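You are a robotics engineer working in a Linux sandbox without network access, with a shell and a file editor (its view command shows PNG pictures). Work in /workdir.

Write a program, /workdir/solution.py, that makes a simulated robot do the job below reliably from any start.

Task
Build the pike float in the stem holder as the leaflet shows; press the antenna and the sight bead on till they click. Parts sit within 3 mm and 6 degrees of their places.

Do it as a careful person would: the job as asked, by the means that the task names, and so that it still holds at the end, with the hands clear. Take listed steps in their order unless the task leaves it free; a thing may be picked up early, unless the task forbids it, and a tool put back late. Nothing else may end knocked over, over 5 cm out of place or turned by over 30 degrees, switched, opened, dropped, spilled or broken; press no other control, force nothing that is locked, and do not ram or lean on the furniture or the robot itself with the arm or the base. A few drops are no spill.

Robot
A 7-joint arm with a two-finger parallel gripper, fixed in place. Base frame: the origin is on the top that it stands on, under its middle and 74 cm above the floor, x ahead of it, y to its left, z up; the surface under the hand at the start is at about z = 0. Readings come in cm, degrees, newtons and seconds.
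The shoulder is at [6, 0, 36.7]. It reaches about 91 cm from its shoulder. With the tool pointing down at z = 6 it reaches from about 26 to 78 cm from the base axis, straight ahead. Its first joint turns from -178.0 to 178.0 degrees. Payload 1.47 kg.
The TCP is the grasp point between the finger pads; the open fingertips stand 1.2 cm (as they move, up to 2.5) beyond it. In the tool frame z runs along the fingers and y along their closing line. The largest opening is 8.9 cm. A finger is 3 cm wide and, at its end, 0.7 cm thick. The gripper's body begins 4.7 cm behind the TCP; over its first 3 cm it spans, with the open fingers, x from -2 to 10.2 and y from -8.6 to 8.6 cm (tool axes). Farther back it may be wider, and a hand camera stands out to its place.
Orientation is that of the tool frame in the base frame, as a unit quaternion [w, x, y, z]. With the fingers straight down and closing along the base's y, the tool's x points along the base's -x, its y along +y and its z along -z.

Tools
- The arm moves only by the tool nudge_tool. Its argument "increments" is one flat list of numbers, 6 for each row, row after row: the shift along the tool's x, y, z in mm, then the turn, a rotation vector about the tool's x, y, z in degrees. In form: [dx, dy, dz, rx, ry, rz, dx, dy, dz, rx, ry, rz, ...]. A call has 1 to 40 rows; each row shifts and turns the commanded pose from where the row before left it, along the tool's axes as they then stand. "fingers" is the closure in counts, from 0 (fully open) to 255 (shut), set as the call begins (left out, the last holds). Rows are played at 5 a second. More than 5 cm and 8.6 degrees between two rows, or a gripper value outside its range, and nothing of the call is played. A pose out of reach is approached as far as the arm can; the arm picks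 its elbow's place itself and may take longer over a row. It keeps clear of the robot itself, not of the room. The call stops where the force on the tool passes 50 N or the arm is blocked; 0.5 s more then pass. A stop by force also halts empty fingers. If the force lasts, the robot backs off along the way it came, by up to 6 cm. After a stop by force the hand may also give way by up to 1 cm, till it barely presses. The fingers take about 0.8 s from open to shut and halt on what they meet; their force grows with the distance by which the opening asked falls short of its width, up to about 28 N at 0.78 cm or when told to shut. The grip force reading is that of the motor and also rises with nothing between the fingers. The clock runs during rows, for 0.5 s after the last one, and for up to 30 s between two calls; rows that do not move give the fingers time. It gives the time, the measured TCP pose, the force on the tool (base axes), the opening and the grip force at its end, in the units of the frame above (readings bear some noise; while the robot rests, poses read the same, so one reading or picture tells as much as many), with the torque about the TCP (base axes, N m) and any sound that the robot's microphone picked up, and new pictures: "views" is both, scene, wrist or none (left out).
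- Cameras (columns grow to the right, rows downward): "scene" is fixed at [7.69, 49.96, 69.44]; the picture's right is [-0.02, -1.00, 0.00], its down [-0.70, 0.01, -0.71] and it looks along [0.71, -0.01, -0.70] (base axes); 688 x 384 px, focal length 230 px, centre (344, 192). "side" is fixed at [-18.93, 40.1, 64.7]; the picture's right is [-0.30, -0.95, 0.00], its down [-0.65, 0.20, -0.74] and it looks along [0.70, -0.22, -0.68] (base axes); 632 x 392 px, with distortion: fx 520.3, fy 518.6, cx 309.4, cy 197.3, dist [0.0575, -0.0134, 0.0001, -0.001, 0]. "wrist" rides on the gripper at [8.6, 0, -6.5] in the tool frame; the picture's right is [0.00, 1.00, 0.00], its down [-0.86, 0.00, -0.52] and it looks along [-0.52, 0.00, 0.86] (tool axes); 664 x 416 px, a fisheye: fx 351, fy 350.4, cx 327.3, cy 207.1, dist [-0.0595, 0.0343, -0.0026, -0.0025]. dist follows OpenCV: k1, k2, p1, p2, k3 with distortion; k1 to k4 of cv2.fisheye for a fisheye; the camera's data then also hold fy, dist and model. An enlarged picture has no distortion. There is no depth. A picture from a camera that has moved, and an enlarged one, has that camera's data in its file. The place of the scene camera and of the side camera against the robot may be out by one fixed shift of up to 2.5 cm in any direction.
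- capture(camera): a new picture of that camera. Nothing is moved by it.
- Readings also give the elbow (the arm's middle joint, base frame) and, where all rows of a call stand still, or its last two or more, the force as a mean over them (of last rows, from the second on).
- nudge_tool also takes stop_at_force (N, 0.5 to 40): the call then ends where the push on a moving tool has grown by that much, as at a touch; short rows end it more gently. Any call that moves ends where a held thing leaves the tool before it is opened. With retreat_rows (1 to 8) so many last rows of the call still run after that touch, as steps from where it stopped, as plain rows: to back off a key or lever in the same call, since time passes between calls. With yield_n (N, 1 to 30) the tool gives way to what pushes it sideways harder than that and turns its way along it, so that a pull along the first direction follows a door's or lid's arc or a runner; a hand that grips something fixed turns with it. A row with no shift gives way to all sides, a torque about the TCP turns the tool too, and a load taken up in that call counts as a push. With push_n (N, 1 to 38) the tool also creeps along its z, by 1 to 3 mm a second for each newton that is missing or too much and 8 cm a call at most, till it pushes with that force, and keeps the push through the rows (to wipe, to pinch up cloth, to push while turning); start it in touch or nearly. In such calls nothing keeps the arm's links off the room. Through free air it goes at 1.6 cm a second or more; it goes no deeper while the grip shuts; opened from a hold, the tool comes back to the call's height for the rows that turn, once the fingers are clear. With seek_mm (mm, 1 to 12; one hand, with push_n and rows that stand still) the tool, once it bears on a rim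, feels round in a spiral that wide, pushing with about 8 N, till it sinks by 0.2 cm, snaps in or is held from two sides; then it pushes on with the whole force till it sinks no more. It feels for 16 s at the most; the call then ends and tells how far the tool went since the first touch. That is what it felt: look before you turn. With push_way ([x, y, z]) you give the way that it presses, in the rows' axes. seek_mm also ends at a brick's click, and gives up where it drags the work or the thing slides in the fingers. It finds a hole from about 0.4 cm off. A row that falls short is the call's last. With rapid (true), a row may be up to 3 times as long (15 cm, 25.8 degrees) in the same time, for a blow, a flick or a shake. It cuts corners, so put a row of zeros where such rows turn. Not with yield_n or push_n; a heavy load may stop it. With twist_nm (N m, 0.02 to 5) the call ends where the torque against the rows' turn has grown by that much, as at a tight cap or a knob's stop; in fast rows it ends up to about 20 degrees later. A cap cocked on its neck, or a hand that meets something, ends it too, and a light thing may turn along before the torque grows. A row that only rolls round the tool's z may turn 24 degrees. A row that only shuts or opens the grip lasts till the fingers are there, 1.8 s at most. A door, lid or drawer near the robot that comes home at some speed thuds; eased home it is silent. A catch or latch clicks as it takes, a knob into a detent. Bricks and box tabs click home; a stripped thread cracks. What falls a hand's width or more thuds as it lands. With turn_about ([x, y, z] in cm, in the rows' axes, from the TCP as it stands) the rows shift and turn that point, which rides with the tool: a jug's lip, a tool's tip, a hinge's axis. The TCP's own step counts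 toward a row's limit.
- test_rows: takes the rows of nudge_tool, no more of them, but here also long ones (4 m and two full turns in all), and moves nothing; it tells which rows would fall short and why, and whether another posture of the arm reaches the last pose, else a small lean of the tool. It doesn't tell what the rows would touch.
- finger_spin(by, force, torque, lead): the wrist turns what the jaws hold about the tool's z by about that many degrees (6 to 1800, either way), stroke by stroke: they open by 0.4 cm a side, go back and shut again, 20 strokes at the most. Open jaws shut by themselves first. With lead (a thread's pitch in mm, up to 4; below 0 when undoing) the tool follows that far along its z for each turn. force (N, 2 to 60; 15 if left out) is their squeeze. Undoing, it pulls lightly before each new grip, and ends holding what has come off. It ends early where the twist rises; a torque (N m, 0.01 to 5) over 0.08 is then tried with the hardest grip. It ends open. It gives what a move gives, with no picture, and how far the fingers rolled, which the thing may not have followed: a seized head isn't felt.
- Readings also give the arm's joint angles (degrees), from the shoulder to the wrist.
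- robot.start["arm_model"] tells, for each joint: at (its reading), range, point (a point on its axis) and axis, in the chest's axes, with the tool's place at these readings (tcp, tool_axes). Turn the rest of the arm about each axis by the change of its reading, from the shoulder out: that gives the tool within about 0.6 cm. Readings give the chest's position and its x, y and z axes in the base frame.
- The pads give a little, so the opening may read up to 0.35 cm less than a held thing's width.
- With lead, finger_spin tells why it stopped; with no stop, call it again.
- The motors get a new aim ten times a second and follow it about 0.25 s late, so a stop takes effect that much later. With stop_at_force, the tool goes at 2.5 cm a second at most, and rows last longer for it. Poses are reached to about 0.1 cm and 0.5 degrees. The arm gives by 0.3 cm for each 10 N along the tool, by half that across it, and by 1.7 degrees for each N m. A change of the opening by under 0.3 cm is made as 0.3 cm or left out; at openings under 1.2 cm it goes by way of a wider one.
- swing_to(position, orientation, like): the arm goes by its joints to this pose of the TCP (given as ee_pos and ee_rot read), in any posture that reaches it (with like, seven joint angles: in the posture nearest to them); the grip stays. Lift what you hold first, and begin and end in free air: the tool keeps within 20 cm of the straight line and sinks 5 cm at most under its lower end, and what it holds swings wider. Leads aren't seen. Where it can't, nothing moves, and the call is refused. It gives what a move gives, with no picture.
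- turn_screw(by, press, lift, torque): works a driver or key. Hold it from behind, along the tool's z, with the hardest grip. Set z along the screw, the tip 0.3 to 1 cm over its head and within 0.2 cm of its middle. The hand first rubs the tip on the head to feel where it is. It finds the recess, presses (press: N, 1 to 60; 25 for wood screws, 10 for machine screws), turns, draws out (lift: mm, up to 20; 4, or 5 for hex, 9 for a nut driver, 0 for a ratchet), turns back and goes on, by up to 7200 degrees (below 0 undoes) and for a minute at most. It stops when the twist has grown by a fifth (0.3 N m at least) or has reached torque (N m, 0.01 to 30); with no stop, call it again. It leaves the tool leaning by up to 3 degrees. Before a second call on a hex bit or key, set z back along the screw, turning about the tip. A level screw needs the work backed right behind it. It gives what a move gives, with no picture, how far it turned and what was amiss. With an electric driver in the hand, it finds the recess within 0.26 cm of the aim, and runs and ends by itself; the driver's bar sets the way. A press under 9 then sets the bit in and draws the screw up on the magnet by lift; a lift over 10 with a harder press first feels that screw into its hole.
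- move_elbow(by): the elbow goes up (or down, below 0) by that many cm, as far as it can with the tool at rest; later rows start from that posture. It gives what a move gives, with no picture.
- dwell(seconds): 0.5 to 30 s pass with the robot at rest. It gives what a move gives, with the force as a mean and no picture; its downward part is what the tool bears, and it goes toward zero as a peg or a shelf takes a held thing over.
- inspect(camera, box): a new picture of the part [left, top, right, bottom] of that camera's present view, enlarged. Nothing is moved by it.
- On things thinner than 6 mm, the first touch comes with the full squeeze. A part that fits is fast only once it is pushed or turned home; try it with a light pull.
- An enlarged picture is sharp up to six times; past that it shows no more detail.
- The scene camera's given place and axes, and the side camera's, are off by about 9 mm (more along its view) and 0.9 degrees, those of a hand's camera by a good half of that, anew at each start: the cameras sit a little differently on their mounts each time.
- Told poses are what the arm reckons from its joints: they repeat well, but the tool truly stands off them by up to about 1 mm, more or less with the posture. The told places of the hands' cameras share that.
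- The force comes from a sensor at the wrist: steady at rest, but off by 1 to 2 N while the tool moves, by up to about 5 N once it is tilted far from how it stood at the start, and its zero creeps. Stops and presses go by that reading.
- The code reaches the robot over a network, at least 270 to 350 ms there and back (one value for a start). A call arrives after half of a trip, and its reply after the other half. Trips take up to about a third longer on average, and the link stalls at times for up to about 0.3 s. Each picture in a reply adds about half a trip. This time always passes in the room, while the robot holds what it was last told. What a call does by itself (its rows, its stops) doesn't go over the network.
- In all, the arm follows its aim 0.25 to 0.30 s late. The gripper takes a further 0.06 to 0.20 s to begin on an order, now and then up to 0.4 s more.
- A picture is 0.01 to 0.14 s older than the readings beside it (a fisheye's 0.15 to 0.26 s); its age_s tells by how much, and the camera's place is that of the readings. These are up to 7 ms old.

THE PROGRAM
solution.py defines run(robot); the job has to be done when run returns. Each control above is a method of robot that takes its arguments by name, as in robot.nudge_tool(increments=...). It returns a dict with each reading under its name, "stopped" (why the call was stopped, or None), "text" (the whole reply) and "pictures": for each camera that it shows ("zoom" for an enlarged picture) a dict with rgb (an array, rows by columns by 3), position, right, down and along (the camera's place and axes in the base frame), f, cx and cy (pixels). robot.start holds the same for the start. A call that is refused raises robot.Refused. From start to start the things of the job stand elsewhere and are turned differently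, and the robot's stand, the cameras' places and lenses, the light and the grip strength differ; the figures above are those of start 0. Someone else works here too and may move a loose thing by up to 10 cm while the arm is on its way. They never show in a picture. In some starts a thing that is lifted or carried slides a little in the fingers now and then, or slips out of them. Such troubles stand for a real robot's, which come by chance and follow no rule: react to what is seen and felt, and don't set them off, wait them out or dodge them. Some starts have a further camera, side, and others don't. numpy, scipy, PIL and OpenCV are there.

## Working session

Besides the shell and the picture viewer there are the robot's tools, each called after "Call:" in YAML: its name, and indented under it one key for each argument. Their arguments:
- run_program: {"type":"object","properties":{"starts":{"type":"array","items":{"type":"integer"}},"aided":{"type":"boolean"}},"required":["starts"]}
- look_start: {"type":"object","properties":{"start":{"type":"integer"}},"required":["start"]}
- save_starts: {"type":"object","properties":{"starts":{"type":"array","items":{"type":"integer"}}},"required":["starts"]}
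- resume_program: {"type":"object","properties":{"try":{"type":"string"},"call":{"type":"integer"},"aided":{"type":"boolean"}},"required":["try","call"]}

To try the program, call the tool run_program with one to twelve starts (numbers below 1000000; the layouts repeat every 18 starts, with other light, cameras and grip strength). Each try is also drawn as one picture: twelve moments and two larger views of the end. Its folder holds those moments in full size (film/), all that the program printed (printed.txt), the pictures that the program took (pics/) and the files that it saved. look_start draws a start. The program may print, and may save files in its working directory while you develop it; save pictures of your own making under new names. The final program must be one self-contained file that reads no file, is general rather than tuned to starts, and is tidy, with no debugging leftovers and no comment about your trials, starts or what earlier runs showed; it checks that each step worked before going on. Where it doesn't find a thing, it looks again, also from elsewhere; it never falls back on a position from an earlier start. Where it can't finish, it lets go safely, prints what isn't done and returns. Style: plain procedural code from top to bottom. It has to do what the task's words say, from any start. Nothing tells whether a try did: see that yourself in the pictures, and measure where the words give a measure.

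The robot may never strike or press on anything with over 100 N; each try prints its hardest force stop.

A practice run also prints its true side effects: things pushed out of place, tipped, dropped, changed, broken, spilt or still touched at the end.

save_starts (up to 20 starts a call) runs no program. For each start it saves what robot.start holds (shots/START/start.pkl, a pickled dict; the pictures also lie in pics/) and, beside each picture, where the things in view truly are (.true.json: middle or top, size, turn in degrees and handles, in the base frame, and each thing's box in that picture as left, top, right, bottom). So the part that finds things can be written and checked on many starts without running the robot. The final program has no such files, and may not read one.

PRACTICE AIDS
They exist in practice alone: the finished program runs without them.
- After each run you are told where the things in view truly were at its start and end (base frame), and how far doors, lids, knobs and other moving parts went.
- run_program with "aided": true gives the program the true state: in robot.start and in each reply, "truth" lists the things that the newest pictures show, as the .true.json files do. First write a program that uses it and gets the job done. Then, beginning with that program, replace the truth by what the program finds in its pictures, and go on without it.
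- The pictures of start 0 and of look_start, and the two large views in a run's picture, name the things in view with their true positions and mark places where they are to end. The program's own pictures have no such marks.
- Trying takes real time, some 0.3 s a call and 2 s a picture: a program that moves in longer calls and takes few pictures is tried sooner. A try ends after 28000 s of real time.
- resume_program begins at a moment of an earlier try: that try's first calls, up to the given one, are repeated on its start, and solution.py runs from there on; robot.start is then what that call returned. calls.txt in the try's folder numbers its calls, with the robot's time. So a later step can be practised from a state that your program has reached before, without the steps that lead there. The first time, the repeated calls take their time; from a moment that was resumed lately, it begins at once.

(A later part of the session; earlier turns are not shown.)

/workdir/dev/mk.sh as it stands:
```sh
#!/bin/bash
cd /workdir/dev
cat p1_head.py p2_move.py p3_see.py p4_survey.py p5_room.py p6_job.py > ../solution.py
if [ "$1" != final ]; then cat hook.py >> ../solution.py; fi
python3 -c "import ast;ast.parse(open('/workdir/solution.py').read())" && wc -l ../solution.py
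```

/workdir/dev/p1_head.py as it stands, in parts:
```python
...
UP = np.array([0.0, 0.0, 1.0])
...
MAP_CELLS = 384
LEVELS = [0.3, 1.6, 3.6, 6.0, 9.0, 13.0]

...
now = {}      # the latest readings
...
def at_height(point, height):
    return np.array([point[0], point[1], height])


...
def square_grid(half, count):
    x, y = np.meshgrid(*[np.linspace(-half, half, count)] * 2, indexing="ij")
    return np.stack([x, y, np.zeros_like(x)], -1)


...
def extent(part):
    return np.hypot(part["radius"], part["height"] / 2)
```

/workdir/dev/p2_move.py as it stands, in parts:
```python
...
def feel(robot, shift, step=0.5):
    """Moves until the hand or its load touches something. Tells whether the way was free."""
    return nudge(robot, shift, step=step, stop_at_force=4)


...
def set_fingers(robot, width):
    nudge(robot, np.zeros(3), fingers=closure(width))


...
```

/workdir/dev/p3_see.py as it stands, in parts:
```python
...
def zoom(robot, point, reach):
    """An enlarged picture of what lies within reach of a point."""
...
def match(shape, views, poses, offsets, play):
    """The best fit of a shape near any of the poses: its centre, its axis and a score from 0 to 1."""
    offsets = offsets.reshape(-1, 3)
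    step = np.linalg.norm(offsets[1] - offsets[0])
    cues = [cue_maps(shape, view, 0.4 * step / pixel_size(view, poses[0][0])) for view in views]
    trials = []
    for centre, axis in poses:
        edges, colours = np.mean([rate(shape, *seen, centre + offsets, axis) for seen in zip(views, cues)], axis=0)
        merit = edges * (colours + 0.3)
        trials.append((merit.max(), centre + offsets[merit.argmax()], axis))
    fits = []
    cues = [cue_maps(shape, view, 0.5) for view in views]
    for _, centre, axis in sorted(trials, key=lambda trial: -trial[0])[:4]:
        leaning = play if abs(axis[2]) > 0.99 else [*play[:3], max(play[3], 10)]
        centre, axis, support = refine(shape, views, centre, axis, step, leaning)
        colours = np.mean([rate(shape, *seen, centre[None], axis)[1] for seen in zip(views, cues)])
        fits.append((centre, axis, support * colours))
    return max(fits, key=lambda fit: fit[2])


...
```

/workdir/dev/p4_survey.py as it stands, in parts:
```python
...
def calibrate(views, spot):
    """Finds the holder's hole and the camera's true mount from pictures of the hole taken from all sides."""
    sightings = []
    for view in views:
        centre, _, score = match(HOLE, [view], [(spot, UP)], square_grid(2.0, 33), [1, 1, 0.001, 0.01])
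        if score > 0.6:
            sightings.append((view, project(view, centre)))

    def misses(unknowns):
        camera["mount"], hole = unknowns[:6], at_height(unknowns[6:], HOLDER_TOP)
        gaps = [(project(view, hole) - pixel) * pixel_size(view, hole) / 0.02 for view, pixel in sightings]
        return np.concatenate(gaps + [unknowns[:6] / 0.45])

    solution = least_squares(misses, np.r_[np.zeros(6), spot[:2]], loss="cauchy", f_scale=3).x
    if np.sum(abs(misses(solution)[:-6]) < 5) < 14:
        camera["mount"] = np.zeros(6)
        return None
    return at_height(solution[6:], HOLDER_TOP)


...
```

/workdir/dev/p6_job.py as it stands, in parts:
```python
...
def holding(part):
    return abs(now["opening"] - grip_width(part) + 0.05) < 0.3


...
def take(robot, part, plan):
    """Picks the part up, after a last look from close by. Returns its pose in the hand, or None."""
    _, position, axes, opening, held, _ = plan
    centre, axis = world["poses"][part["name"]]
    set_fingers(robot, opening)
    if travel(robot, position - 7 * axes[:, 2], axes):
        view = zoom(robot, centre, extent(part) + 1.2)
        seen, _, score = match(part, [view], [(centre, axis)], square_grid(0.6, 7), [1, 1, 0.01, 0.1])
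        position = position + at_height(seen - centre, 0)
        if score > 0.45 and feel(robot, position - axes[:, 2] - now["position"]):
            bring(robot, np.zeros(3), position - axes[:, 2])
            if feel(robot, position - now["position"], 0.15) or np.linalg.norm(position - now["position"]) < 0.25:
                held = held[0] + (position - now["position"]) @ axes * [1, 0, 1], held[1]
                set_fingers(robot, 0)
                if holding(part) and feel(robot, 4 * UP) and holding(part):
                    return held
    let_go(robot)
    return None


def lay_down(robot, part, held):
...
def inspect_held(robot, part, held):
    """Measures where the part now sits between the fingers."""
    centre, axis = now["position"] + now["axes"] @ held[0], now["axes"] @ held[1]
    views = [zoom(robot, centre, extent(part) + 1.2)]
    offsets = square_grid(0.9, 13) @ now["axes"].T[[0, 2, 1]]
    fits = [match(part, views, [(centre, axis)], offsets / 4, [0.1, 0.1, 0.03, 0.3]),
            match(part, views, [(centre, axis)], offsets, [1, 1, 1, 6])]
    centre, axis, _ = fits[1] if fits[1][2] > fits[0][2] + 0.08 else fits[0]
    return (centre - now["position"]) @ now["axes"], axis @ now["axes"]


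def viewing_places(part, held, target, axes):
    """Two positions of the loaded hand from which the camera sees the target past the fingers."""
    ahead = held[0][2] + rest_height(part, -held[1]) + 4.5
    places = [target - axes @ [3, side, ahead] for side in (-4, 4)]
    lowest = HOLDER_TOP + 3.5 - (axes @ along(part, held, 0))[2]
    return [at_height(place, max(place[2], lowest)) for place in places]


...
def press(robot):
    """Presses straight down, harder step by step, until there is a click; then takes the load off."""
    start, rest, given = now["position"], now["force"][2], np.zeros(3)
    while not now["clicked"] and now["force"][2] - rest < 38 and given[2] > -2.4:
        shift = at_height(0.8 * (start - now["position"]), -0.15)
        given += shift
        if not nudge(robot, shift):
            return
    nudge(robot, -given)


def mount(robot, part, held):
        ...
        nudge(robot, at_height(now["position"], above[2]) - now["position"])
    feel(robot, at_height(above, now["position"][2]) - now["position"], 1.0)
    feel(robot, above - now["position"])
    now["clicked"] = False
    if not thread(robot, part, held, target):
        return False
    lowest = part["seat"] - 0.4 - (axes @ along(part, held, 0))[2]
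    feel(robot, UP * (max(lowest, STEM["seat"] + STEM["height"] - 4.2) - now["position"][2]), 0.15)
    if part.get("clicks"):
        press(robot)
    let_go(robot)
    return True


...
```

View /workdir/dev/a.png

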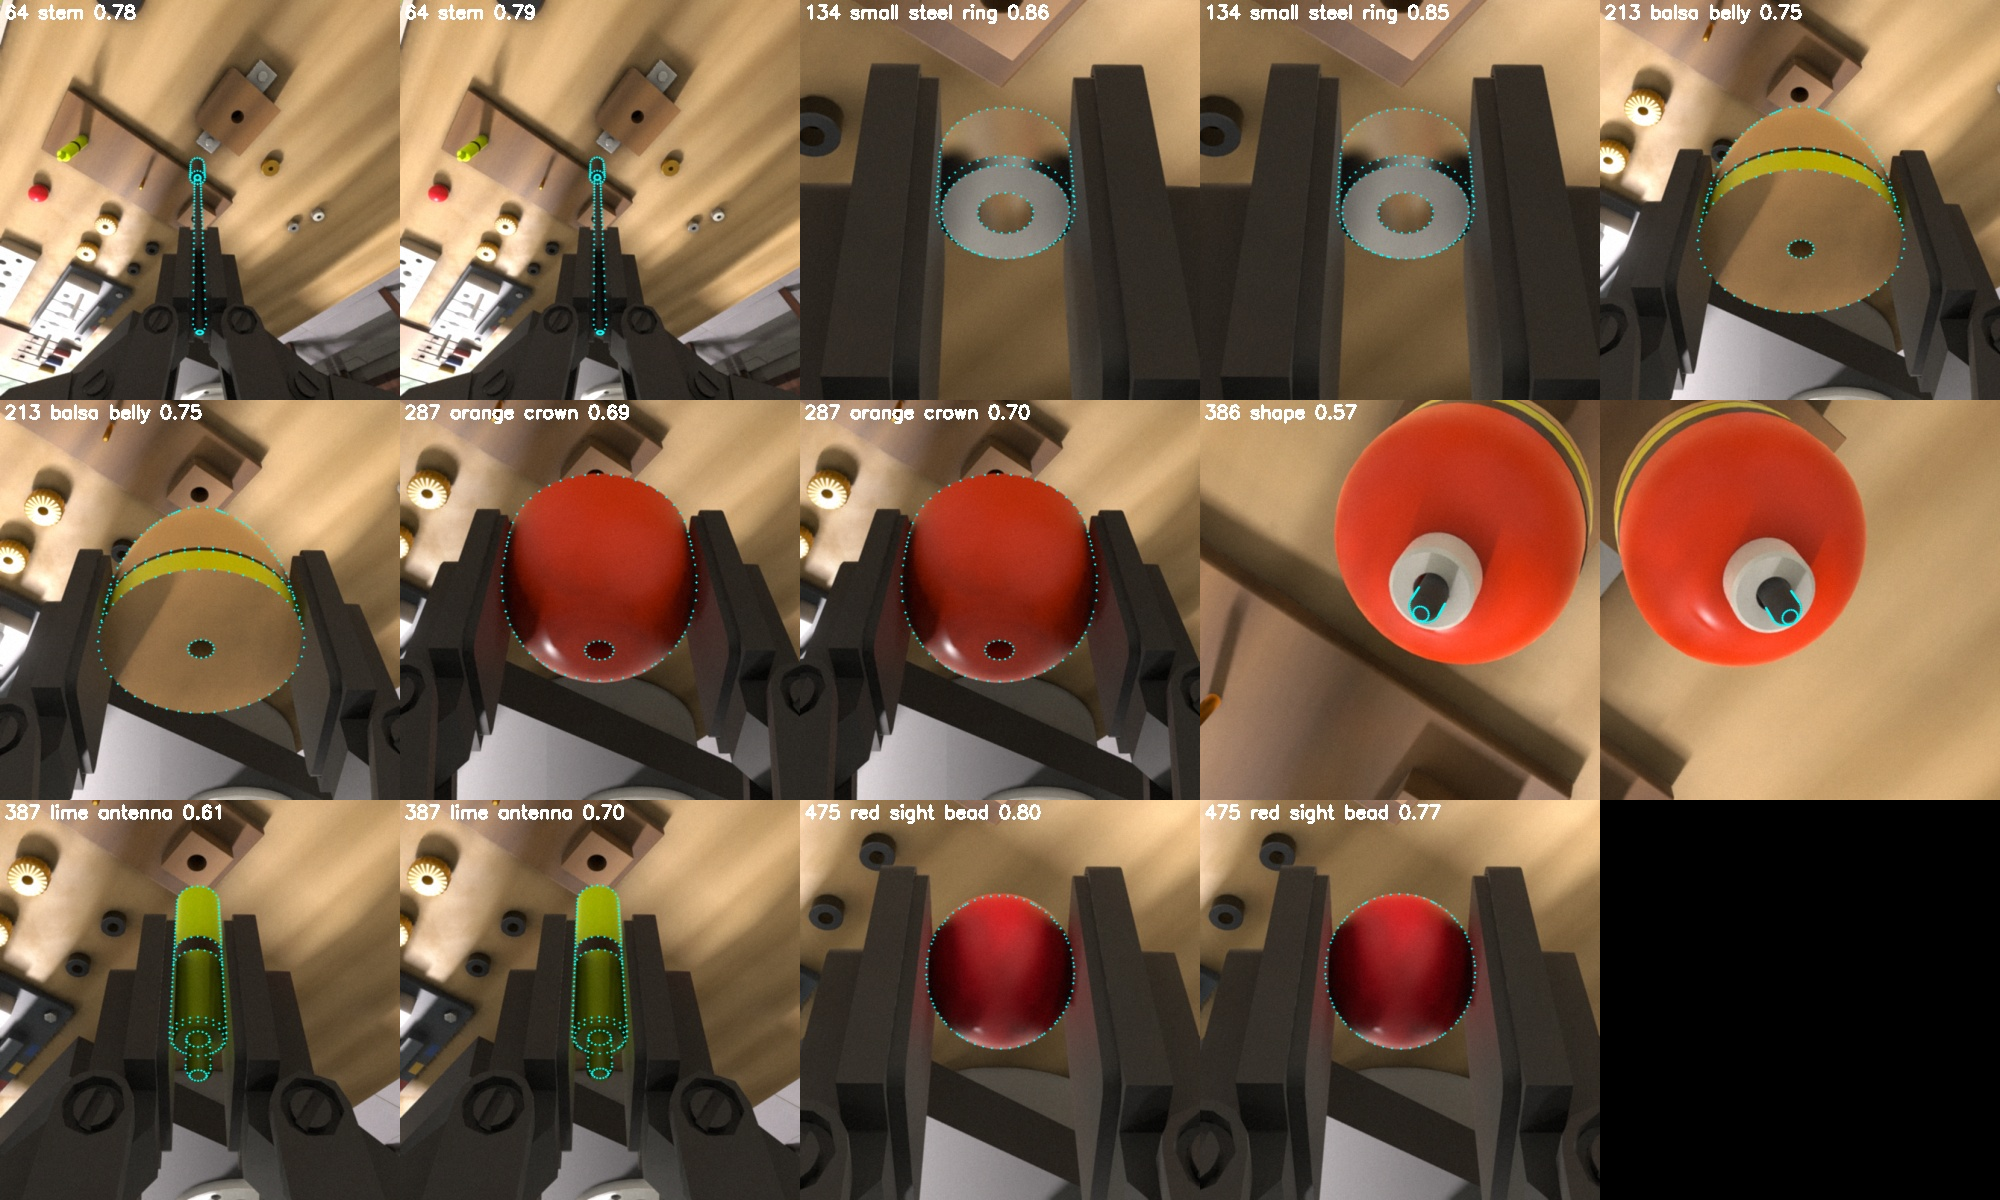

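```bash
cd /workdir/dev && python3 - <<'E'
s=open('p6_job.py').read()
s=s.replace('''        seen, _, score = match(part, [view], [(centre, axis)], square_grid(0.6, 7), [1, 1, 0.01, 0.1])
''','''        seen, _, score = match(part, [view], [(centre, axis)], square_grid(0.6, 7), LEVEL_SHIFT)
''')
s=s.replace('''                held = held[0] + (position - now["position"]) @ axes * [1, 0, 1], held[1]
                set_fingers(robot, 0)
                if holding(part) and feel(robot, 4 * UP) and holding(part):
                    return held
''','''                set_fingers(robot, 0)
                view = zoom(robot, seen, extent(part) + 1.2)
                seen = match(part, [view], [(seen, axis)], square_grid(0.15, 3), LEVEL_SHIFT)[0]
                held = (seen - now["position"]) @ now["axes"] * [1, 0, 1], held[1]
                if holding(part) and feel(robot, 4 * UP) and holding(part):
                    return held
''')
a=s.index('    fits = [match(part, views, [(centre, axis)], offsets / 4'); b=s.index('def viewing_places')
s=s[:a]+'''    still = match(part, views, [(centre, axis)], square_grid(0.15, 3), LEVEL_SHIFT)
    slid = match(part, views, [(centre, axis)], offsets, [1, 1, 1, 6])
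    if np.linalg.norm(still[0] - centre) < 0.12 and still[2] > slid[2] - 0.2:
        return held
    return (slid[0] - now["position"]) @ now["axes"], slid[1] @ now["axes"]


'''+s[b:]
s=s.replace('''    start, rest, given = now["position"], now["force"][2], np.zeros(3)
    while not now["clicked"] and now["force"][2] - rest < 38 and given[2] > -2.4:
        shift = at_height(0.8 * (start - now["position"]), -0.15)
''','''    start, given = now["position"], np.zeros(3)
    while not now["clicked"] and np.linalg.norm(now["force"]) < 42 and given[2] > -4:
        shift = at_height(0.8 * (start - now["position"]), -0.25)
''')
s=s.replace('''    if part.get("clicks"):
        press(robot)
''','')
open('p6_job.py','w').write(s)
s=open('p1_head.py').read()
s=s.replace('''LEVELS = [''','''LEVEL_SHIFT = [1, 1, 0.001, 0.01]  # a fit's play where the height and the axis are known
LEVELS = [''')
open('p1_head.py','w').write(s)
s=open('p4_survey.py').read()
s=s.replace("square_grid(2.0, 33), [1, 1, 0.001, 0.01])","square_grid(2.0, 33), LEVEL_SHIFT)")
open('p4_survey.py','w').write(s)
s=open('p3_see.py').read()
s=s.replace("leaning = play if abs(axis[2]) > 0.99 else","leaning = play if abs(axis[2]) > 0.99 or play is LEVEL_SHIFT else")
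open('p3_see.py','w').write(s)
E
./mk.sh
```

```text
1111 ../solution.py
```

Call:
run_program:
  starts: [1,3,9,12,14,4]
  aided: true

```text
start 1: the program ran to its end; ended at 1074 s after 533 calls; force stops 0; side effects: none; picture: runs/013_start1/film.png
truly, at the start (base frame, cm): float stem middle [14.0, -37.3, 8.6], turned -90.0 degrees; small steel ring middle [9.9, -62.4, 0.5], turned 29.0 degrees; large brass ring middle [27.2, -64.1, 0.5], turned -70.0 degrees; balsa belly middle [4.7, -28.6, 2.4], turned -129.0 degrees; black band middle [-0.7, -41.7, 0.5], turned 50.0 degrees; orange crown middle [23.6, -50.1, 1.5], turned -84.0 degrees; white collar middle [2.9, -29.8, 0.5], turned 77.0 degrees; lime antenna middle [30.0, -37.4, 3.8], turned -90.0 degrees; red sight bead middle [21.0, -61.4, 1.0], turned 62.0 degrees; sinker mould leaflet middle [48.1, -4.0, 13.3], turned -90.0 degrees; pike float leaflet middle [47.5, -51.6, 13.3], turned -88.0 degrees; thumb nut middle [20.7, -24.8, 0.8], turned -90.0 degrees; thumb nut middle [20.7, -18.5, 0.8], turned -90.0 degrees; peg board middle [22.3, -37.3, 1.7], turned -90.0 degrees; mould top middle [28.7, -4.0, 0.8], turned -90.0 degrees; steel spacer middle [13.2, -24.5, 0.5], turned -90.0 degrees
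truly, at the end (base frame, cm): float stem middle [16.7, -46.5, 8.2], turned -69.0 degrees; small steel ring middle [16.7, -46.5, 3.7], turned 22.0 degrees; large brass ring middle [16.6, -46.5, 4.6], turned -76.0 degrees; balsa belly middle [16.7, -46.5, 7.5], turned -111.0 degrees; black band middle [16.7, -46.5, 10.3], turned 72.0 degrees; orange crown middle [16.7, -46.5, 12.3], turned -120.0 degrees; white collar middle [16.7, -46.5, 14.3], turned 96.0 degrees; lime antenna middle [30.0, -37.4, 3.8], turned -90.0 degrees; red sight bead middle [21.0, -61.4, 1.0], turned 62.0 degrees; pike float leaflet middle [47.5, -51.6, 13.3], turned -88.0 degrees; peg board middle [22.3, -37.3, 1.7], turned -90.0 degrees; thumb nut middle [20.7, -24.8, 0.8], turned -90.0 degrees; steel spacer middle [13.2, -24.5, 0.5], turned -90.0 degrees
305 take failed white collar
344 take failed white collar
371 take failed white collar
398 take failed white collar
425 take failed white collar
452 take failed white collar
479 take failed white collar
533 on_float failed white collar
Not put on: white collar, lime antenna, red sight bead
built 6 calls 533 clock 1073.0 cpu 115

start 3: the program ran to its end; ended at 846 s after 383 calls; force stops 0; side effects: none; picture: runs/013_start3/film.png
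truly, at the start (base frame, cm): float stem middle [44.3, 18.3, 8.6], turned -2.0 degrees; small steel ring middle [65.1, 16.4, 0.5], turned -115.0 degrees; large brass ring middle [73.2, 24.3, 0.5], turned -53.0 degrees; balsa belly middle [38.0, 16.8, 2.4], turned 108.0 degrees; black band middle [74.9, 31.3, 0.5], turned 112.0 degrees; orange crown middle [58.0, 8.6, 1.5], turned 153.0 degrees; white collar middle [62.8, 36.4, 0.5], turned -33.0 degrees; lime antenna middle [44.8, 34.3, 3.8], turned -2.0 degrees; red sight bead middle [56.9, 35.6, 1.0], turned -67.0 degrees; thumb nut middle [34.8, 25.7, 0.8], turned 0.0 degrees; thumb nut middle [28.5, 25.7, 0.8], turned 0.0 degrees; peg board middle [44.6, 26.5, 1.7], turned -2.0 degrees; sinker mould leaflet middle [14.0, 53.1, 13.3], turned 0.0 degrees; steel spacer middle [29.0, 18.2, 0.5], turned 0.0 degrees; mould top middle [14.0, 33.7, 0.8], turned 0.0 degrees; pike float leaflet middle [56.6, 52.9, 13.3], turned 0.0 degrees
truly, at the end (base frame, cm): float stem middle [56.5, 21.7, 8.2], turned -11.0 degrees; small steel ring middle [56.5, 21.7, 3.8], turned -134.0 degrees; large brass ring middle [56.4, 21.7, 4.7], turned -73.0 degrees; balsa belly middle [38.0, 16.8, 2.4], turned 108.0 degrees; black band middle [74.9, 31.3, 0.5], turned 112.0 degrees; orange crown middle [58.0, 8.6, 1.5], turned 153.0 degrees; white collar middle [62.8, 36.4, 0.5], turned -33.0 degrees; lime antenna middle [44.8, 34.3, 3.8], turned -2.0 degrees; red sight bead middle [56.9, 35.6, 1.0], turned -67.0 degrees; peg board middle [44.6, 26.5, 1.7], turned -2.0 degrees; thumb nut middle [34.8, 25.7, 0.8], turned 0.0 degrees; steel spacer middle [32.3, 9.5, 0.5], turned -29.0 degrees; steel spacer middle [29.0, 18.2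, 0.5], turned 0.0 degrees; thumb nut middle [28.5, 25.7, 0.8], turned 0.0 degrees; mould top middle [14.0, 33.7, 0.8], turned 0.0 degrees; pike float leaflet middle [56.6, 52.9, 13.3], turned 0.0 degrees
179 take failed balsa belly
209 take failed balsa belly
239 take failed balsa belly
263 take failed balsa belly
293 take failed balsa belly
323 take failed balsa belly
353 take failed balsa belly
383 take failed balsa belly
Not put on: balsa belly, black band, orange crown, white collar, lime antenna, red sight bead
built 3 calls 383 clock 846.0 cpu 127

start 9: the program ran to its end; ended at 826 s after 403 calls; force stops 0; side effects: none; picture: runs/013_start9/film.png
truly, at the start (base frame, cm): float stem middle [44.0, 22.2, 8.6], turned 0.0 degrees; small steel ring middle [59.4, 20.4, 0.5], turned -27.0 degrees; large brass ring middle [70.0, 31.5, 0.5], turned 71.0 degrees; balsa belly middle [54.0, 42.2, 2.4], turned 169.0 degrees; black band middle [53.0, 14.0, 0.5], turned 58.0 degrees; orange crown middle [82.9, 32.2, 1.5], turned 175.0 degrees; white collar middle [59.6, 14.2, 0.5], turned -24.0 degrees; lime antenna middle [44.0, 38.2, 3.8], turned 0.0 degrees; red sight bead middle [73.9, 38.1, 1.0], turned -11.0 degrees; thumb nut middle [28.5, 30.7, 0.8], turned 0.0 degrees; thumb nut middle [34.8, 30.7, 0.8], turned 0.0 degrees; steel spacer middle [29.0, 23.2, 0.5], turned 0.0 degrees; steel spacer middle [34.5, 23.2, 0.5], turned 0.0 degrees; mould top middle [14.0, 38.7, 0.8], turned 0.0 degrees; peg board middle [44.0, 30.4, 1.7], turned 0.0 degrees; sinker mould leaflet middle [14.0, 58.1, 13.3], turned 0.0 degrees
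truly, at the end (base frame, cm): float stem middle [56.5, 26.7, 8.2], turned 1.0 degrees; small steel ring middle [56.5, 26.7, 3.7], turned 126.0 degrees; large brass ring middle [56.5, 26.7, 4.6], turned 54.0 degrees; balsa belly middle [56.4, 26.7, 7.5], turned -118.0 degrees; black band middle [56.4, 26.7, 10.3], turned 67.0 degrees; orange crown middle [56.4, 26.6, 12.3], turned 165.0 degrees; white collar middle [56.4, 26.6, 14.3], turned -14.0 degrees; lime antenna middle [56.5, 26.7, 17.8], turned -56.0 degrees; red sight bead middle [73.9, 38.1, 1.0], turned -11.0 degrees; peg board middle [44.0, 30.4, 1.7], turned 0.0 degrees; thumb nut middle [34.8, 30.7, 0.8], turned 0.0 degrees; steel spacer middle [34.5, 23.2, 0.5], turned 0.0 degrees; pike float leaflet middle [56.5, 58.1, 13.3], turned 0.0 degrees; steel spacer middle [29.0, 23.2, 0.5], turned 0.0 degrees; thumb nut middle [28.5, 30.7, 0.8], turned 0.0 degrees
Not put on: lime antenna, red sight bead
built 7 calls 403 clock 826.2 cpu 61

start 12: the program ran to its end; ended at 1093 s after 513 calls; force stops 0; side effects: none; picture: runs/013_start12/film.png
truly, at the start (base frame, cm): float stem middle [40.9, -5.0, 8.6], turned -46.0 degrees; small steel ring middle [60.8, 1.4, 0.5], turned 153.0 degrees; large brass ring middle [62.1, -27.9, 0.5], turned -141.0 degrees; balsa belly middle [44.3, -14.4, 1.8], turned 133.0 degrees; black band middle [65.7, -36.5, 0.5], turned 14.0 degrees; orange crown middle [60.5, -7.5, 1.5], turned 117.0 degrees; white collar middle [54.4, -25.0, 0.5], turned 36.0 degrees; lime antenna middle [52.5, 6.1, 3.8], turned -46.0 degrees; red sight bead middle [43.2, -17.9, 1.0], turned 22.0 degrees; steel spacer middle [33.7, -0.9, 0.5], turned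 -45.0 degrees; steel spacer middle [29.8, 3.0, 0.5], turned -45.0 degrees; thumb nut middle [39.2, 4.2, 0.8], turned -45.0 degrees; peg board middle [46.9, 0.7, 1.7], turned -46.0 degrees
truly, at the end (base frame, cm): float stem middle [51.8, -14.0, 8.2], turned -58.0 degrees; small steel ring middle [51.7, -14.0, 3.7], turned -126.0 degrees; large brass ring middle [51.8, -14.1, 4.6], turned -100.0 degrees; balsa belly middle [51.8, -14.0, 7.5], turned -155.0 degrees; black band middle [51.8, -14.0, 10.3], turned 27.0 degrees; orange crown middle [51.8, -14.0, 12.3], turned 91.0 degrees; white collar middle [51.8, -14.0, 14.3], turned 19.0 degrees; lime antenna middle [51.8, -14.0, 17.7], turned -53.0 degrees; red sight bead middle [51.8, -14.0, 20.7], turned -37.0 degrees; peg board middle [46.9, 0.7, 1.7], turned -46.0 degrees; thumb nut middle [39.2, 4.2, 0.8], turned -45.0 degrees; steel spacer middle [33.7, -0.9, 0.5], turned -45.0 degrees; pike float leaflet middle [73.9, 8.2, 13.3], turned -45.0 degrees; steel spacer middle [29.8, 3.0, 0.5], turned -45.0 degrees; thumb nut middle [34.8, 8.6, 0.8], turned -45.0 degrees
227 mount failed balsa belly
built 9 calls 513 clock 1092.5 cpu 82

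start 14: the program ran to its end; ended at 949 s after 459 calls; force stops 0; side effects: none; picture: runs/013_start14/film.png
truly, at the start (base frame, cm): float stem middle [32.0, 22.9, 8.6], turned 0.0 degrees; small steel ring middle [42.7, 32.0, 0.5], turned -21.0 degrees; large brass ring middle [44.4, 11.1, 0.5], turned 172.0 degrees; balsa belly middle [59.9, 31.4, 3.3], turned -109.0 degrees; black band middle [60.8, 31.4, 0.5], turned -16.0 degrees; orange crown middle [56.0, 11.2, 1.5], turned 91.0 degrees; white collar middle [63.1, 12.5, 0.5], turned -28.0 degrees; lime antenna middle [32.1, 38.9, 3.8], turned 0.0 degrees; red sight bead middle [73.4, 34.2, 1.0], turned -169.0 degrees; stock red and navy float middle [64.8, -33.3, 30.2], turned 31.0 degrees; stock red and navy float middle [65.8, -35.0, 30.2], turned -154.0 degrees; blue-lidded stock jar middle [65.7, -35.0, 37.1], turned 180.0 degrees
truly, at the end (base frame, cm): float stem middle [46.5, 26.7, 8.2], turned -10.0 degrees; small steel ring middle [46.5, 26.7, 3.7], turned -84.0 degrees; large brass ring middle [46.5, 26.7, 4.6], turned 168.0 degrees; balsa belly middle [46.5, 26.7, 7.5], turned -112.0 degrees; black band middle [46.5, 26.7, 10.3], turned -15.0 degrees; orange crown middle [46.5, 26.7, 12.3], turned 112.0 degrees; white collar middle [46.5, 26.7, 14.3], turned 140.0 degrees; lime antenna middle [46.5, 26.7, 17.8], turned -38.0 degrees; red sight bead middle [73.4, 34.2, 1.0], turned -169.0 degrees; peg board middle [32.1, 31.2, 1.7], turned 0.0 degrees; thumb nut middle [24.8, 30.7, 0.8], turned 0.0 degrees; steel spacer middle [24.5, 23.2, 0.5], turned 0.0 degrees; pike float leaflet middle [46.5, 58.1, 13.3], turned 0.0 degrees; steel spacer middle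 [19.0, 23.2, 0.5], turned 0.0 degrees; thumb nut middle [18.5, 30.7, 0.8], turned 0.0 degrees
221 find failed black band
336 mount failed white collar
Not put on: lime antenna, red sight bead
built 7 calls 459 clock 949.3 cpu 80

start 4: the program ran to its end; ended at 683 s after 327 calls; force stops 1, the hardest at 223 N; side effects: pressed on shelf with the arm or base; picture: runs/013_start4/film.png
truly, at the start (base frame, cm): float stem middle [26.0, 24.9, 8.6], turned -7.0 degrees; small steel ring middle [51.0, 20.4, 0.5], turned -125.0 degrees; large brass ring middle [41.2, 32.4, 0.5], turned -139.0 degrees; balsa belly middle [16.8, 45.0, 2.4], turned -148.0 degrees; black band middle [40.8, 15.1, 0.5], turned 72.0 degrees; orange crown middle [49.9, 28.7, 1.5], turned 103.0 degrees; white collar middle [17.0, 36.2, 0.5], turned 87.0 degrees; lime antenna middle [27.8, 40.8, 3.8], turned -7.0 degrees; red sight bead middle [56.2, 37.6, 1.0], turned -35.0 degrees; peg board middle [27.0, 33.1, 1.7], turned -7.0 degrees; thumb nut middle [14.8, 30.7, 0.8], turned 0.0 degrees; steel spacer middle [14.5, 23.2, 0.5], turned 0.0 degrees; pike float leaflet middle [36.5, 58.1, 13.3], turned 0.0 degrees; thumb nut middle [8.5, 30.7, 0.8], turned 0.0 degrees; steel spacer middle [9.0, 23.2, 0.5], turned 0.0 degrees
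truly, at the end (base frame, cm): float stem middle [36.5, 26.7, 8.2], turned -11.0 degrees; small steel ring middle [36.5, 26.7, 3.8], turned -155.0 degrees; large brass ring middle [36.5, 26.6, 4.7], turned -165.0 degrees; balsa belly middle [-7.6, 43.8, 1.8], turned -5.0 degrees; black band middle [40.8, 15.1, 0.5], turned 72.0 degrees; orange crown middle [49.9, 28.7, 1.5], turned 103.0 degrees; white collar middle [17.0, 36.2, 0.5], turned 87.0 degrees; lime antenna middle [27.8, 40.8, 3.8], turned -7.0 degrees; red sight bead middle [56.2, 37.6, 1.0], turned -35.0 degrees; blue-lidded stock jar middle [55.7, -35.0, 37.1], turned 180.0 degrees
197 find failed balsa belly
238 find failed balsa belly
278 find failed balsa belly
319 find failed balsa belly
  ~~~~~~~~~~~~^^^^^^^^^^^^^^^^^^^^^^
  File "solution.py", line 1077, in g
    try: r = f(*a, **k)
             ~^^^^^^^^^
  File "solution.py", line 643, in survey_again
    map_bench([capture(robot) for _ in tour(robot, world["holder"] + lean, 15 * (attempt % 3 - 1))])
    ~~~~~~~~~^^^^^^^^^^^^^^^^^^^^^^^^^^^^^^^^^^^^^^^^^^^^^^^^^^^^^^^^^^^^^^^^^^^^^^^^^^^^^^^^^^^^^^^
  File "solution.py", line 1077, in g
    try: r = f(*a, **k)
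             ~^^^^^^^^^
  File "solution.py", line 578, in map_bench
    world["bulky"] = bulky_things(views)
                     ~~~~~~~~~~~~^^^^^^^
  File "solution.py", line 548, in bulky_things
    hidden = blurred(np.nansum(wood, axis=0) / (np.isfinite(wood).sum(0) + 0.01), 1) < 0.6
             ~~~~~~~^^^^^^^^^^^^^^^^^^^^^^^^^^^^^^^^^^^^^^^^^^^^^^^^^^^^^^^^^^^^^^^^
  File "solution.py", line 311, in blurred
    return cv2.GaussianBlur(image.astype(np.float32), (0, 0), sigma)
           ~~~~~~~~~~~~~~~~^^^^^^^^^^^^^^^^^^^^^^^^^^^^^^^^^^^^^^^^^
cv2.error: OpenCV(4.12.0) :-1: error: (-5:Bad argument) in function 'GaussianBlur'
> Overload resolution failed:
>  - src is not a numpy array, neither a scalar
>  - Expected Ptr<cv::UMat> for argument 'src'


built 3 calls 327 clock 682.8 cpu 89
```

```bash
cd /workdir/runs/013_start4; awk '$1>=155' log.txt | grep -v "spots \(black\|orange\|white\|lime\|red\)\|match \(black\|orange\|white\|lime\|red\)" | cut -c1-230 | head -75; echo ...; grep -n "STOP\|REFUSED" log.txt | grep -v "changed by" | cut -c1-260
```

```text
 156  350.2     - swing [26.81, 24.14, 29.02] F [0.0, 0.4, -0.2] op 8.88  
 158  350.2     < match large brass ring ([36.44 26.67  4.62], [-0.01 -0.    1.  ], 0.80) TRUE [36.5, 26.6, 4.7] tilt 0 cpu 0.2
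 158  350.2   < on_float  ([36.44 26.67  4.62], [-0.01 -0.    1.  ]) TRUE [36.5, 26.6, 4.7] tilt 0 cpu 1.0
 158  350.2 < add_part  True TRUE [36.5, 26.6, 4.7] tilt 0 cpu 4.4
 158  350.2 > add_part  balsa belly
 158  350.2   > find  balsa belly
 159  354.5     - swing [42.76, -11.52, 28.99] F [0.1, 0.7, -0.4] op 8.88  
 162  358.0     - swing [52.62, -13.84, 29.11] F [0.0, 0.6, -0.1] op 8.88  ['the forearm leant on something, up to 10 N']
 164  358.0     < match balsa belly ([ 45.78 -22.02   3.1 ], [-0.92 -0.33  0.2 ], 0.07) TRUE [16.8, 45.0, 2.4] tilt 180 cpu 0.9
 165  364.8     - swing [58.76, 8.95, 28.99] F [0.0, 0.6, -0.2] op 8.88  ['the forearm leant on something, up to 9 N']
 168  368.3     - swing [68.44, 11.51, 28.95] F [0.1, 0.5, -0.6] op 8.88  
 170  368.3     < match balsa belly ([64.52 17.18  1.97], [-0.18  0.93  0.33], 0.00) TRUE [16.8, 45.0, 2.4] tilt 180 cpu 0.9
 171  373.4     - swing [26.58, 38.83, 29.05] F [0.1, 0.5, -0.2] op 8.88  
 174  377.9     - swing [17.89, 33.84, 28.94] F [0.2, 0.8, -0.2] op 8.88  
 176  377.9     < match balsa belly ([16.77 45.03  2.43], [ 0. -0. -1.], 0.80) TRUE [16.8, 45.0, 2.4] tilt 180 cpu 1.0
 176  377.9   < find  ([16.77 45.03  2.43], [ 0. -0. -1.]) TRUE [16.8, 45.0, 2.4] tilt 180 cpu 4.4
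 176  377.9   < plan_grasp balsa belly (16.71, [16.75 45.17  2.82], R(yaw -260 pitch 12.0), 6.00, ([0.22 0.   0.35], [ 0.21 -0.    0.98]), False) TRUE [16.8, 45.0, 2.4] tilt 180 cpu 0.5
 176  377.9   > take  balsa belly (16.71, [16.75 45.17  2.82], R(yaw -260 pitch 12.0), 6.00, ([0.22 0.   0.35], [ 0.21 -0.    0.98]), False)
 177  382.0     - nudge [17.82, 33.9, 28.95] F [0.2, 0.8, -0.2] op 6.0  
 178  383.4     - swing [17.05, 43.72, 29.01] F [-0.8, 0.8, -0.6] op 6.0  
 179  392.1     - nudge [16.97, 43.9, 9.5] F [-0.8, 0.5, -0.5] op 6.0  
 180  392.1     < match balsa belly ([16.76 44.98  2.43], [ 0. -0. -1.], 0.83) TRUE [16.8, 45.0, 2.4] tilt 180 cpu 0.2
 181  396.1     - nudge [16.74, 44.94, 3.8] F [-0.8, 0.8, -0.3] op 6.0  
 182  397.2     - nudge [16.75, 44.93, 3.83] F [-0.8, 0.9, -0.4] op 6.0  
 183  399.5     - nudge [16.76, 45.18, 2.82] F [-0.7, 0.7, -0.3] op 6.0  
 184  401.6     - nudge [16.75, 45.14, 2.81] F [-0.7, 0.6, 0.0] op 4.35  
 185  401.6     < match balsa belly ([16.73 44.99  2.43], [ 0. -0. -1.], 0.64) TRUE [16.8, 45.0, 2.4] tilt 180 cpu 0.2
 186  404.9     - nudge [16.83, 45.08, 6.82] F [-0.8, 0.6, -0.5] op 4.4  
 186  404.9   < take  ([0.22 0.   0.34], [ 0.21 -0.    0.98]) TRUE [16.9, 44.9, 6.4] tilt 180 cpu 0.5
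 186  404.9   > lay_down  balsa belly ([0.22 0.   0.34], [ 0.21 -0.    0.98])
 187  407.5     - nudge [16.86, 45.04, 28.99] F [-0.6, 0.6, -0.6] op 4.35  
 188  407.5     REFUSED swing_to it found no way there; nothing moved
 189  409.4     - nudge [16.86, 45.09, 29.0] F [-0.6, 0.7, -0.6] op 5.6  ['heard: thud, thud']
 190  411.5     - nudge [16.96, 44.48, 31.97] F [-0.8, 0.6, 0.0] op 5.6  
 191  413.1     - nudge [16.91, 44.49, 31.96] F [-0.8, 0.6, -0.5] op 8.88  
 191  413.1   < lay_down  None TRUE [-7.6, 43.8, 1.8] tilt 73 cpu 0.5
 191  413.1   > find  balsa belly
 192  419.6     - swing [49.43, 17.83, 29.01] F [0.1, 0.6, -0.2] op 8.88  
 195  423.1     - swing [59.03, 20.44, 28.98] F [0.3, 0.6, -0.2] op 8.88  
 197  423.1     < match balsa belly ([59.34 11.43  2.99], [-0.16  0.95  0.28], 0.00) TRUE [-7.6, 43.8, 1.8] tilt 73 cpu 1.0
 197  423.1   < find  None TRUE [-7.6, 43.8, 1.8] tilt 73 cpu 1.7
 197  423.1   > survey_again  balsa belly 2
 198  429.6     - swing [24.59, 23.17, 30.96] F [0.2, 0.7, -0.2] op 8.88  
 200  432.9     - swing [32.7, 42.78, 31.02] F [0.0, 0.5, 0.1] op 8.88  
 202  436.4     - swing [36.66, 41.21, 31.03] F [0.2, 0.8, -0.2] op 8.88  
 204  440.1     - swing [28.52, 21.61, 30.98] F [0.2, 0.7, -0.2] op 8.88  
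 206  442.5     - swing [38.96, 35.65, 30.97] F [0.5, 1.2, -0.6] op 8.88  
 208  445.6     - swing [34.05, 23.88, 31.04] F [-0.4, 0.8, -0.4] op 8.88  
 210  449.7     - swing [22.3, 28.76, 30.98] F [0.1, 0.1, -0.1] op 8.88  
 212  453.2     - swing [27.18, 40.5, 30.99] F [0.5, 0.5, -0.2] op 8.88  
 213  453.2       < match balsa belly ([ 44.96 -18.45   1.45], [-0.37  0.91  0.21], 0.11) TRUE [-7.6, 43.8, 1.8] tilt 73 cpu 1.6
 213  453.2     < map_bench (view, view, view, view, view, view) None  cpu 11.1
 213  453.2       spots balsa belly ([ 45.35 -21.14], [29.85 39.86], [ 43.85 -10.64], [26.1  25.36]) ([ 44.96 -18.45   1.45], [-0.37  0.91  0.21]) TRUE [-7.6, 43.8, 1.8] tilt 73
 213  453.2   < survey_again  None TRUE [-7.6, 43.8, 1.8] tilt 73 cpu 11.5
 213  453.2   > find  balsa belly
 214  471.3     - swing [42.67, -11.49, 29.02] F [0.2, 1.0, -0.1] op 8.88  
 217  475.0     - swing [52.4, -13.83, 29.04] F [0.1, 0.9, 0.0] op 8.88 STOP the arm was blocked; the commanded pose is now the measured one ['the forearm leant on something, up to 25 N', 'stops so far: 1']
 218  476.3     - swing [52.61, -13.78, 29.07] F [0.1, 0.7, 0.1] op 8.88 STOP the arm was blocked; the commanded pose is now the measured one ['the forearm leant on something, up to 34 N', 'stops so far: 2']
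 219  478.0     - swing [52.62, -13.67, 29.11] F [-0.1, 0.9, 0.5] op 8.88 STOP the arm was blocked (forearm on something outside); the commanded pose is now the measured ['the forearm leant on something, up to 71 N', 'hardest pres
 220  479.7     - swing [52.17, -13.73, 29.09] F [0.1, 0.7, 0.1] op 8.88 STOP the arm was blocked; the commanded pose is now the measured one ['the forearm leant on something, up to 33 N', 'hardest press of base, trunk or arm so f
 221  483.7     - swing [34.82, 31.21, 29.03] F [0.4, 1.0, 0.1] op 8.88  ['the forearm leant on something, up to 5 N', 'hardest press of base, trunk or arm so far: 69 N', 'stops so far: 4']
 224  487.1     - swing [39.81, 39.92, 29.03] F [-0.1, 0.8, 0.1] op 8.88  ['hardest press of base, trunk or arm so far: 69 N', 'stops so far: 4']
 226  487.1     < match balsa belly ([29.7  42.92  1.66], [-0.94 -0.23  0.23], 0.05) TRUE [-7.6, 43.8, 1.8] tilt 73 cpu 0.9
 227  493.1     - swing [43.83, -0.61, 28.99] F [0.0, 0.9, 0.2] op 8.88  ['hardest press of base, trunk or arm so far: 69 N', 'stops so far: 4']
 230  496.8     - swing [35.13, -5.66, 28.99] F [0.2, 1.0, 0.2] op 8.88  ['hardest press of base, trunk or arm so far: 69 N', 'stops so far: 4']
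 232  496.8     < match balsa belly ([ 46.15 -14.14   1.87], [-0.96 -0.21  0.16], 0.04) TRUE [-7.6, 43.8, 1.8] tilt 73 cpu 0.8
 233  505.2     - swing [28.71, 15.69, 29.01] F [0.2, 0.8, 0.0] op 8.88  ['hardest press of base, trunk or arm so far: 69 N', 'stops so far: 4']
 236  508.7     - swing [35.78, 22.81, 28.98] F [0.2, 1.4, 0.2] op 8.88  ['hardest press of base, trunk or arm so far: 69 N', 'stops so far: 4']
 238  508.7     < match balsa belly ([29.38 24.71  1.68], [-0.42  0.86  0.28], 0.02) TRUE [-7.6, 43.8, 1.8] tilt 73 cpu 0.9
 238  508.7   < find  None TRUE [-7.6, 43.8, 1.8] tilt 73 cpu 4.5
 238  508.7   > survey_again  balsa belly 3
 239  513.9     - swing [31.12, 27.19, 30.97] F [0.1, 0.9, 0.0] op 8.88  ['hardest press of base, trunk or arm so far: 69 N', 'stops so far: 4']
 241  517.5     - swing [50.37, 36.1, 30.99] F [-0.2, 0.8, 0.1] op 8.88  ['hardest press of base, trunk or arm so far: 69 N', 'stops so far: 4']
 243  521.0     - swing [52.22, 32.24, 31.05] F [-0.1, 0.9, -0.1] op 8.88  ['hardest press of base, trunk or arm so far: 69 N', 'stops so far: 4']
 245  524.3     - swing [32.86, 23.35, 30.99] F [0.2, 0.9, 0.2] op 8.88  ['hardest press of base, trunk or arm so far: 69 N', 'stops so far: 4']
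...
235: 188  407.5     REFUSED swing_to it found no way there; nothing moved
270: 217  475.0     - swing [52.4, -13.83, 29.04] F [0.1, 0.9, 0.0] op 8.88 STOP the arm was blocked; the commanded pose is now the measured one ['the forearm leant on something, up to 25 N', 'stops so far: 1']
271: 218  476.3     - swing [52.61, -13.78, 29.07] F [0.1, 0.7, 0.1] op 8.88 STOP the arm was blocked; the commanded pose is now the measured one ['the forearm leant on something, up to 34 N', 'stops so far: 2']
272: 219  478.0     - swing [52.62, -13.67, 29.11] F [-0.1, 0.9, 0.5] op 8.88 STOP the arm was blocked (forearm on something outside); the commanded pose is now the measured ['the forearm leant on something, up to 71 N', 'hardest press of base, trunk or arm so
273: 220  479.7     - swing [52.17, -13.73, 29.09] F [0.1, 0.7, 0.1] op 8.88 STOP the arm was blocked; the commanded pose is now the measured one ['the forearm leant on something, up to 33 N', 'hardest press of base, trunk or arm so far: 69 N', 'stops so far: 
352: 310  646.8     - swing [49.7, -15.34, 29.51] F [1.2, 2.5, 0.0] op 8.88 STOP the arm was blocked (forearm on something outside); the commanded pose is now the measured ['the forearm leant on something, up to 49 N', 'hardest press of base, trunk or arm so f
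353: 311  648.0     - swing [49.75, -15.29, 29.5] F [-0.5, 1.1, 0.4] op 8.88 STOP the arm was blocked (forearm on something outside); the commanded pose is now the measured ['the forearm leant on something, up to 51 N', 'hardest press of base, trunk or arm so 
354: 312  649.8     - swing [49.67, -15.21, 29.44] F [-0.5, 2.0, 1.1] op 8.88 STOP the arm was blocked (forearm on something outside); the commanded pose is now the measured ['the forearm leant on something, up to 53 N', 'hardest press of base, trunk or arm so
355: 313  653.4     - swing [48.46, -15.39, 29.54] F [147.3, 63.3, -69.8] op 8.77 STOP the force on the tool passed its limit at 223 N (the readings are from after the stop); th ['the forearm leant on something, up to 413 N', 'hardest press of base, trunk or a
356: 314  655.4     - swing [48.48, -15.4, 29.55] F [151.3, 77.7, -31.9] op 8.77 STOP the arm was blocked (forearm on something outside); the commanded pose is now the measured ['the forearm leant on something, up to 409 N', 'hardest press of base, trunk or ar
357: 315  657.4     - swing [48.48, -15.4, 29.55] F [150.8, 77.0, -30.1] op 8.77 STOP the arm was blocked (forearm on something outside); the commanded pose is now the measured ['the forearm leant on something, up to 377 N', 'hardest press of base, trunk or ar
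358: 316  659.4     - swing [48.48, -15.4, 29.55] F [149.5, 76.2, -26.2] op 8.77 STOP the arm was blocked (forearm on something outside); the commanded pose is now the measured ['the forearm leant on something, up to 377 N', 'hardest press of base, trunk or ar
359: 317  661.3     - swing [48.48, -15.4, 29.55] F [150.1, 76.9, -28.1] op 8.77 STOP the arm was blocked (forearm on something outside); the commanded pose is now the measured ['the forearm leant on something, up to 377 N', 'hardest press of base, trunk or ar
360: 318  663.3     - swing [48.48, -15.4, 29.55] F [149.9, 76.5, -27.5] op 8.77 STOP the arm was blocked (forearm on something outside); the commanded pose is now the measured ['the forearm leant on something, up to 379 N', 'hardest press of base, trunk or ar
361: 319  665.2     - swing [48.48, -15.4, 29.55] F [150.1, 76.7, -28.6] op 8.77 STOP the arm was blocked (forearm on something outside); the commanded pose is now the measured ['the forearm leant on something, up to 377 N', 'hardest press of base, trunk or ar
364: 320  667.2     - swing [48.48, -15.4, 29.55] F [151.5, 77.7, -33.2] op 8.77 STOP the arm was blocked (forearm on something outside); the commanded pose is now the measured ['the forearm leant on something, up to 377 N', 'hardest press of base, trunk or ar
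365: 321  669.2     - swing [48.48, -15.4, 29.55] F [150.5, 77.0, -30.4] op 8.77 STOP the arm was blocked (forearm on something outside); the commanded pose is now the measured ['the forearm leant on something, up to 376 N', 'hardest press of base, trunk or ar
366: 322  671.7     - swing [48.48, -15.4, 29.55] F [149.5, 76.7, -26.8] op 8.77 STOP the arm was blocked (forearm on something outside); the commanded pose is now the measured ['the forearm leant on something, up to 377 N', 'hardest press of base, trunk or ar
367: 323  674.3     - swing [48.48, -15.4, 29.55] F [150.4, 77.1, -30.2] op 8.77 STOP the arm was blocked (forearm on something outside); the commanded pose is now the measured ['the forearm leant on something, up to 376 N', 'hardest press of base, trunk or ar
368: 324  676.8     - swing [48.48, -15.4, 29.55] F [151.4, 77.8, -33.7] op 8.77 STOP the arm was blocked (forearm on something outside); the commanded pose is now the measured ['the forearm leant on something, up to 376 N', 'hardest press of base, trunk or ar
369: 325  678.8     - swing [48.48, -15.4, 29.55] F [150.1, 77.5, -30.0] op 8.77 STOP the arm was blocked (forearm on something outside); the commanded pose is now the measured ['the forearm leant on something, up to 377 N', 'hardest press of base, trunk or ar
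370: 326  680.8     - swing [48.48, -15.4, 29.55] F [150.5, 77.5, -31.4] op 8.8 STOP the arm was blocked (forearm on something outside); the commanded pose is now the measured ['the forearm leant on something, up to 376 N', 'hardest press of base, trunk or arm
371: 327  682.8     - swing [48.48, -15.4, 29.55] F [150.3, 77.2, -30.9] op 8.8 STOP the arm was blocked (forearm on something outside); the commanded pose is now the measured ['the forearm leant on something, up to 376 N', 'hardest press of base, trunk or arm
```

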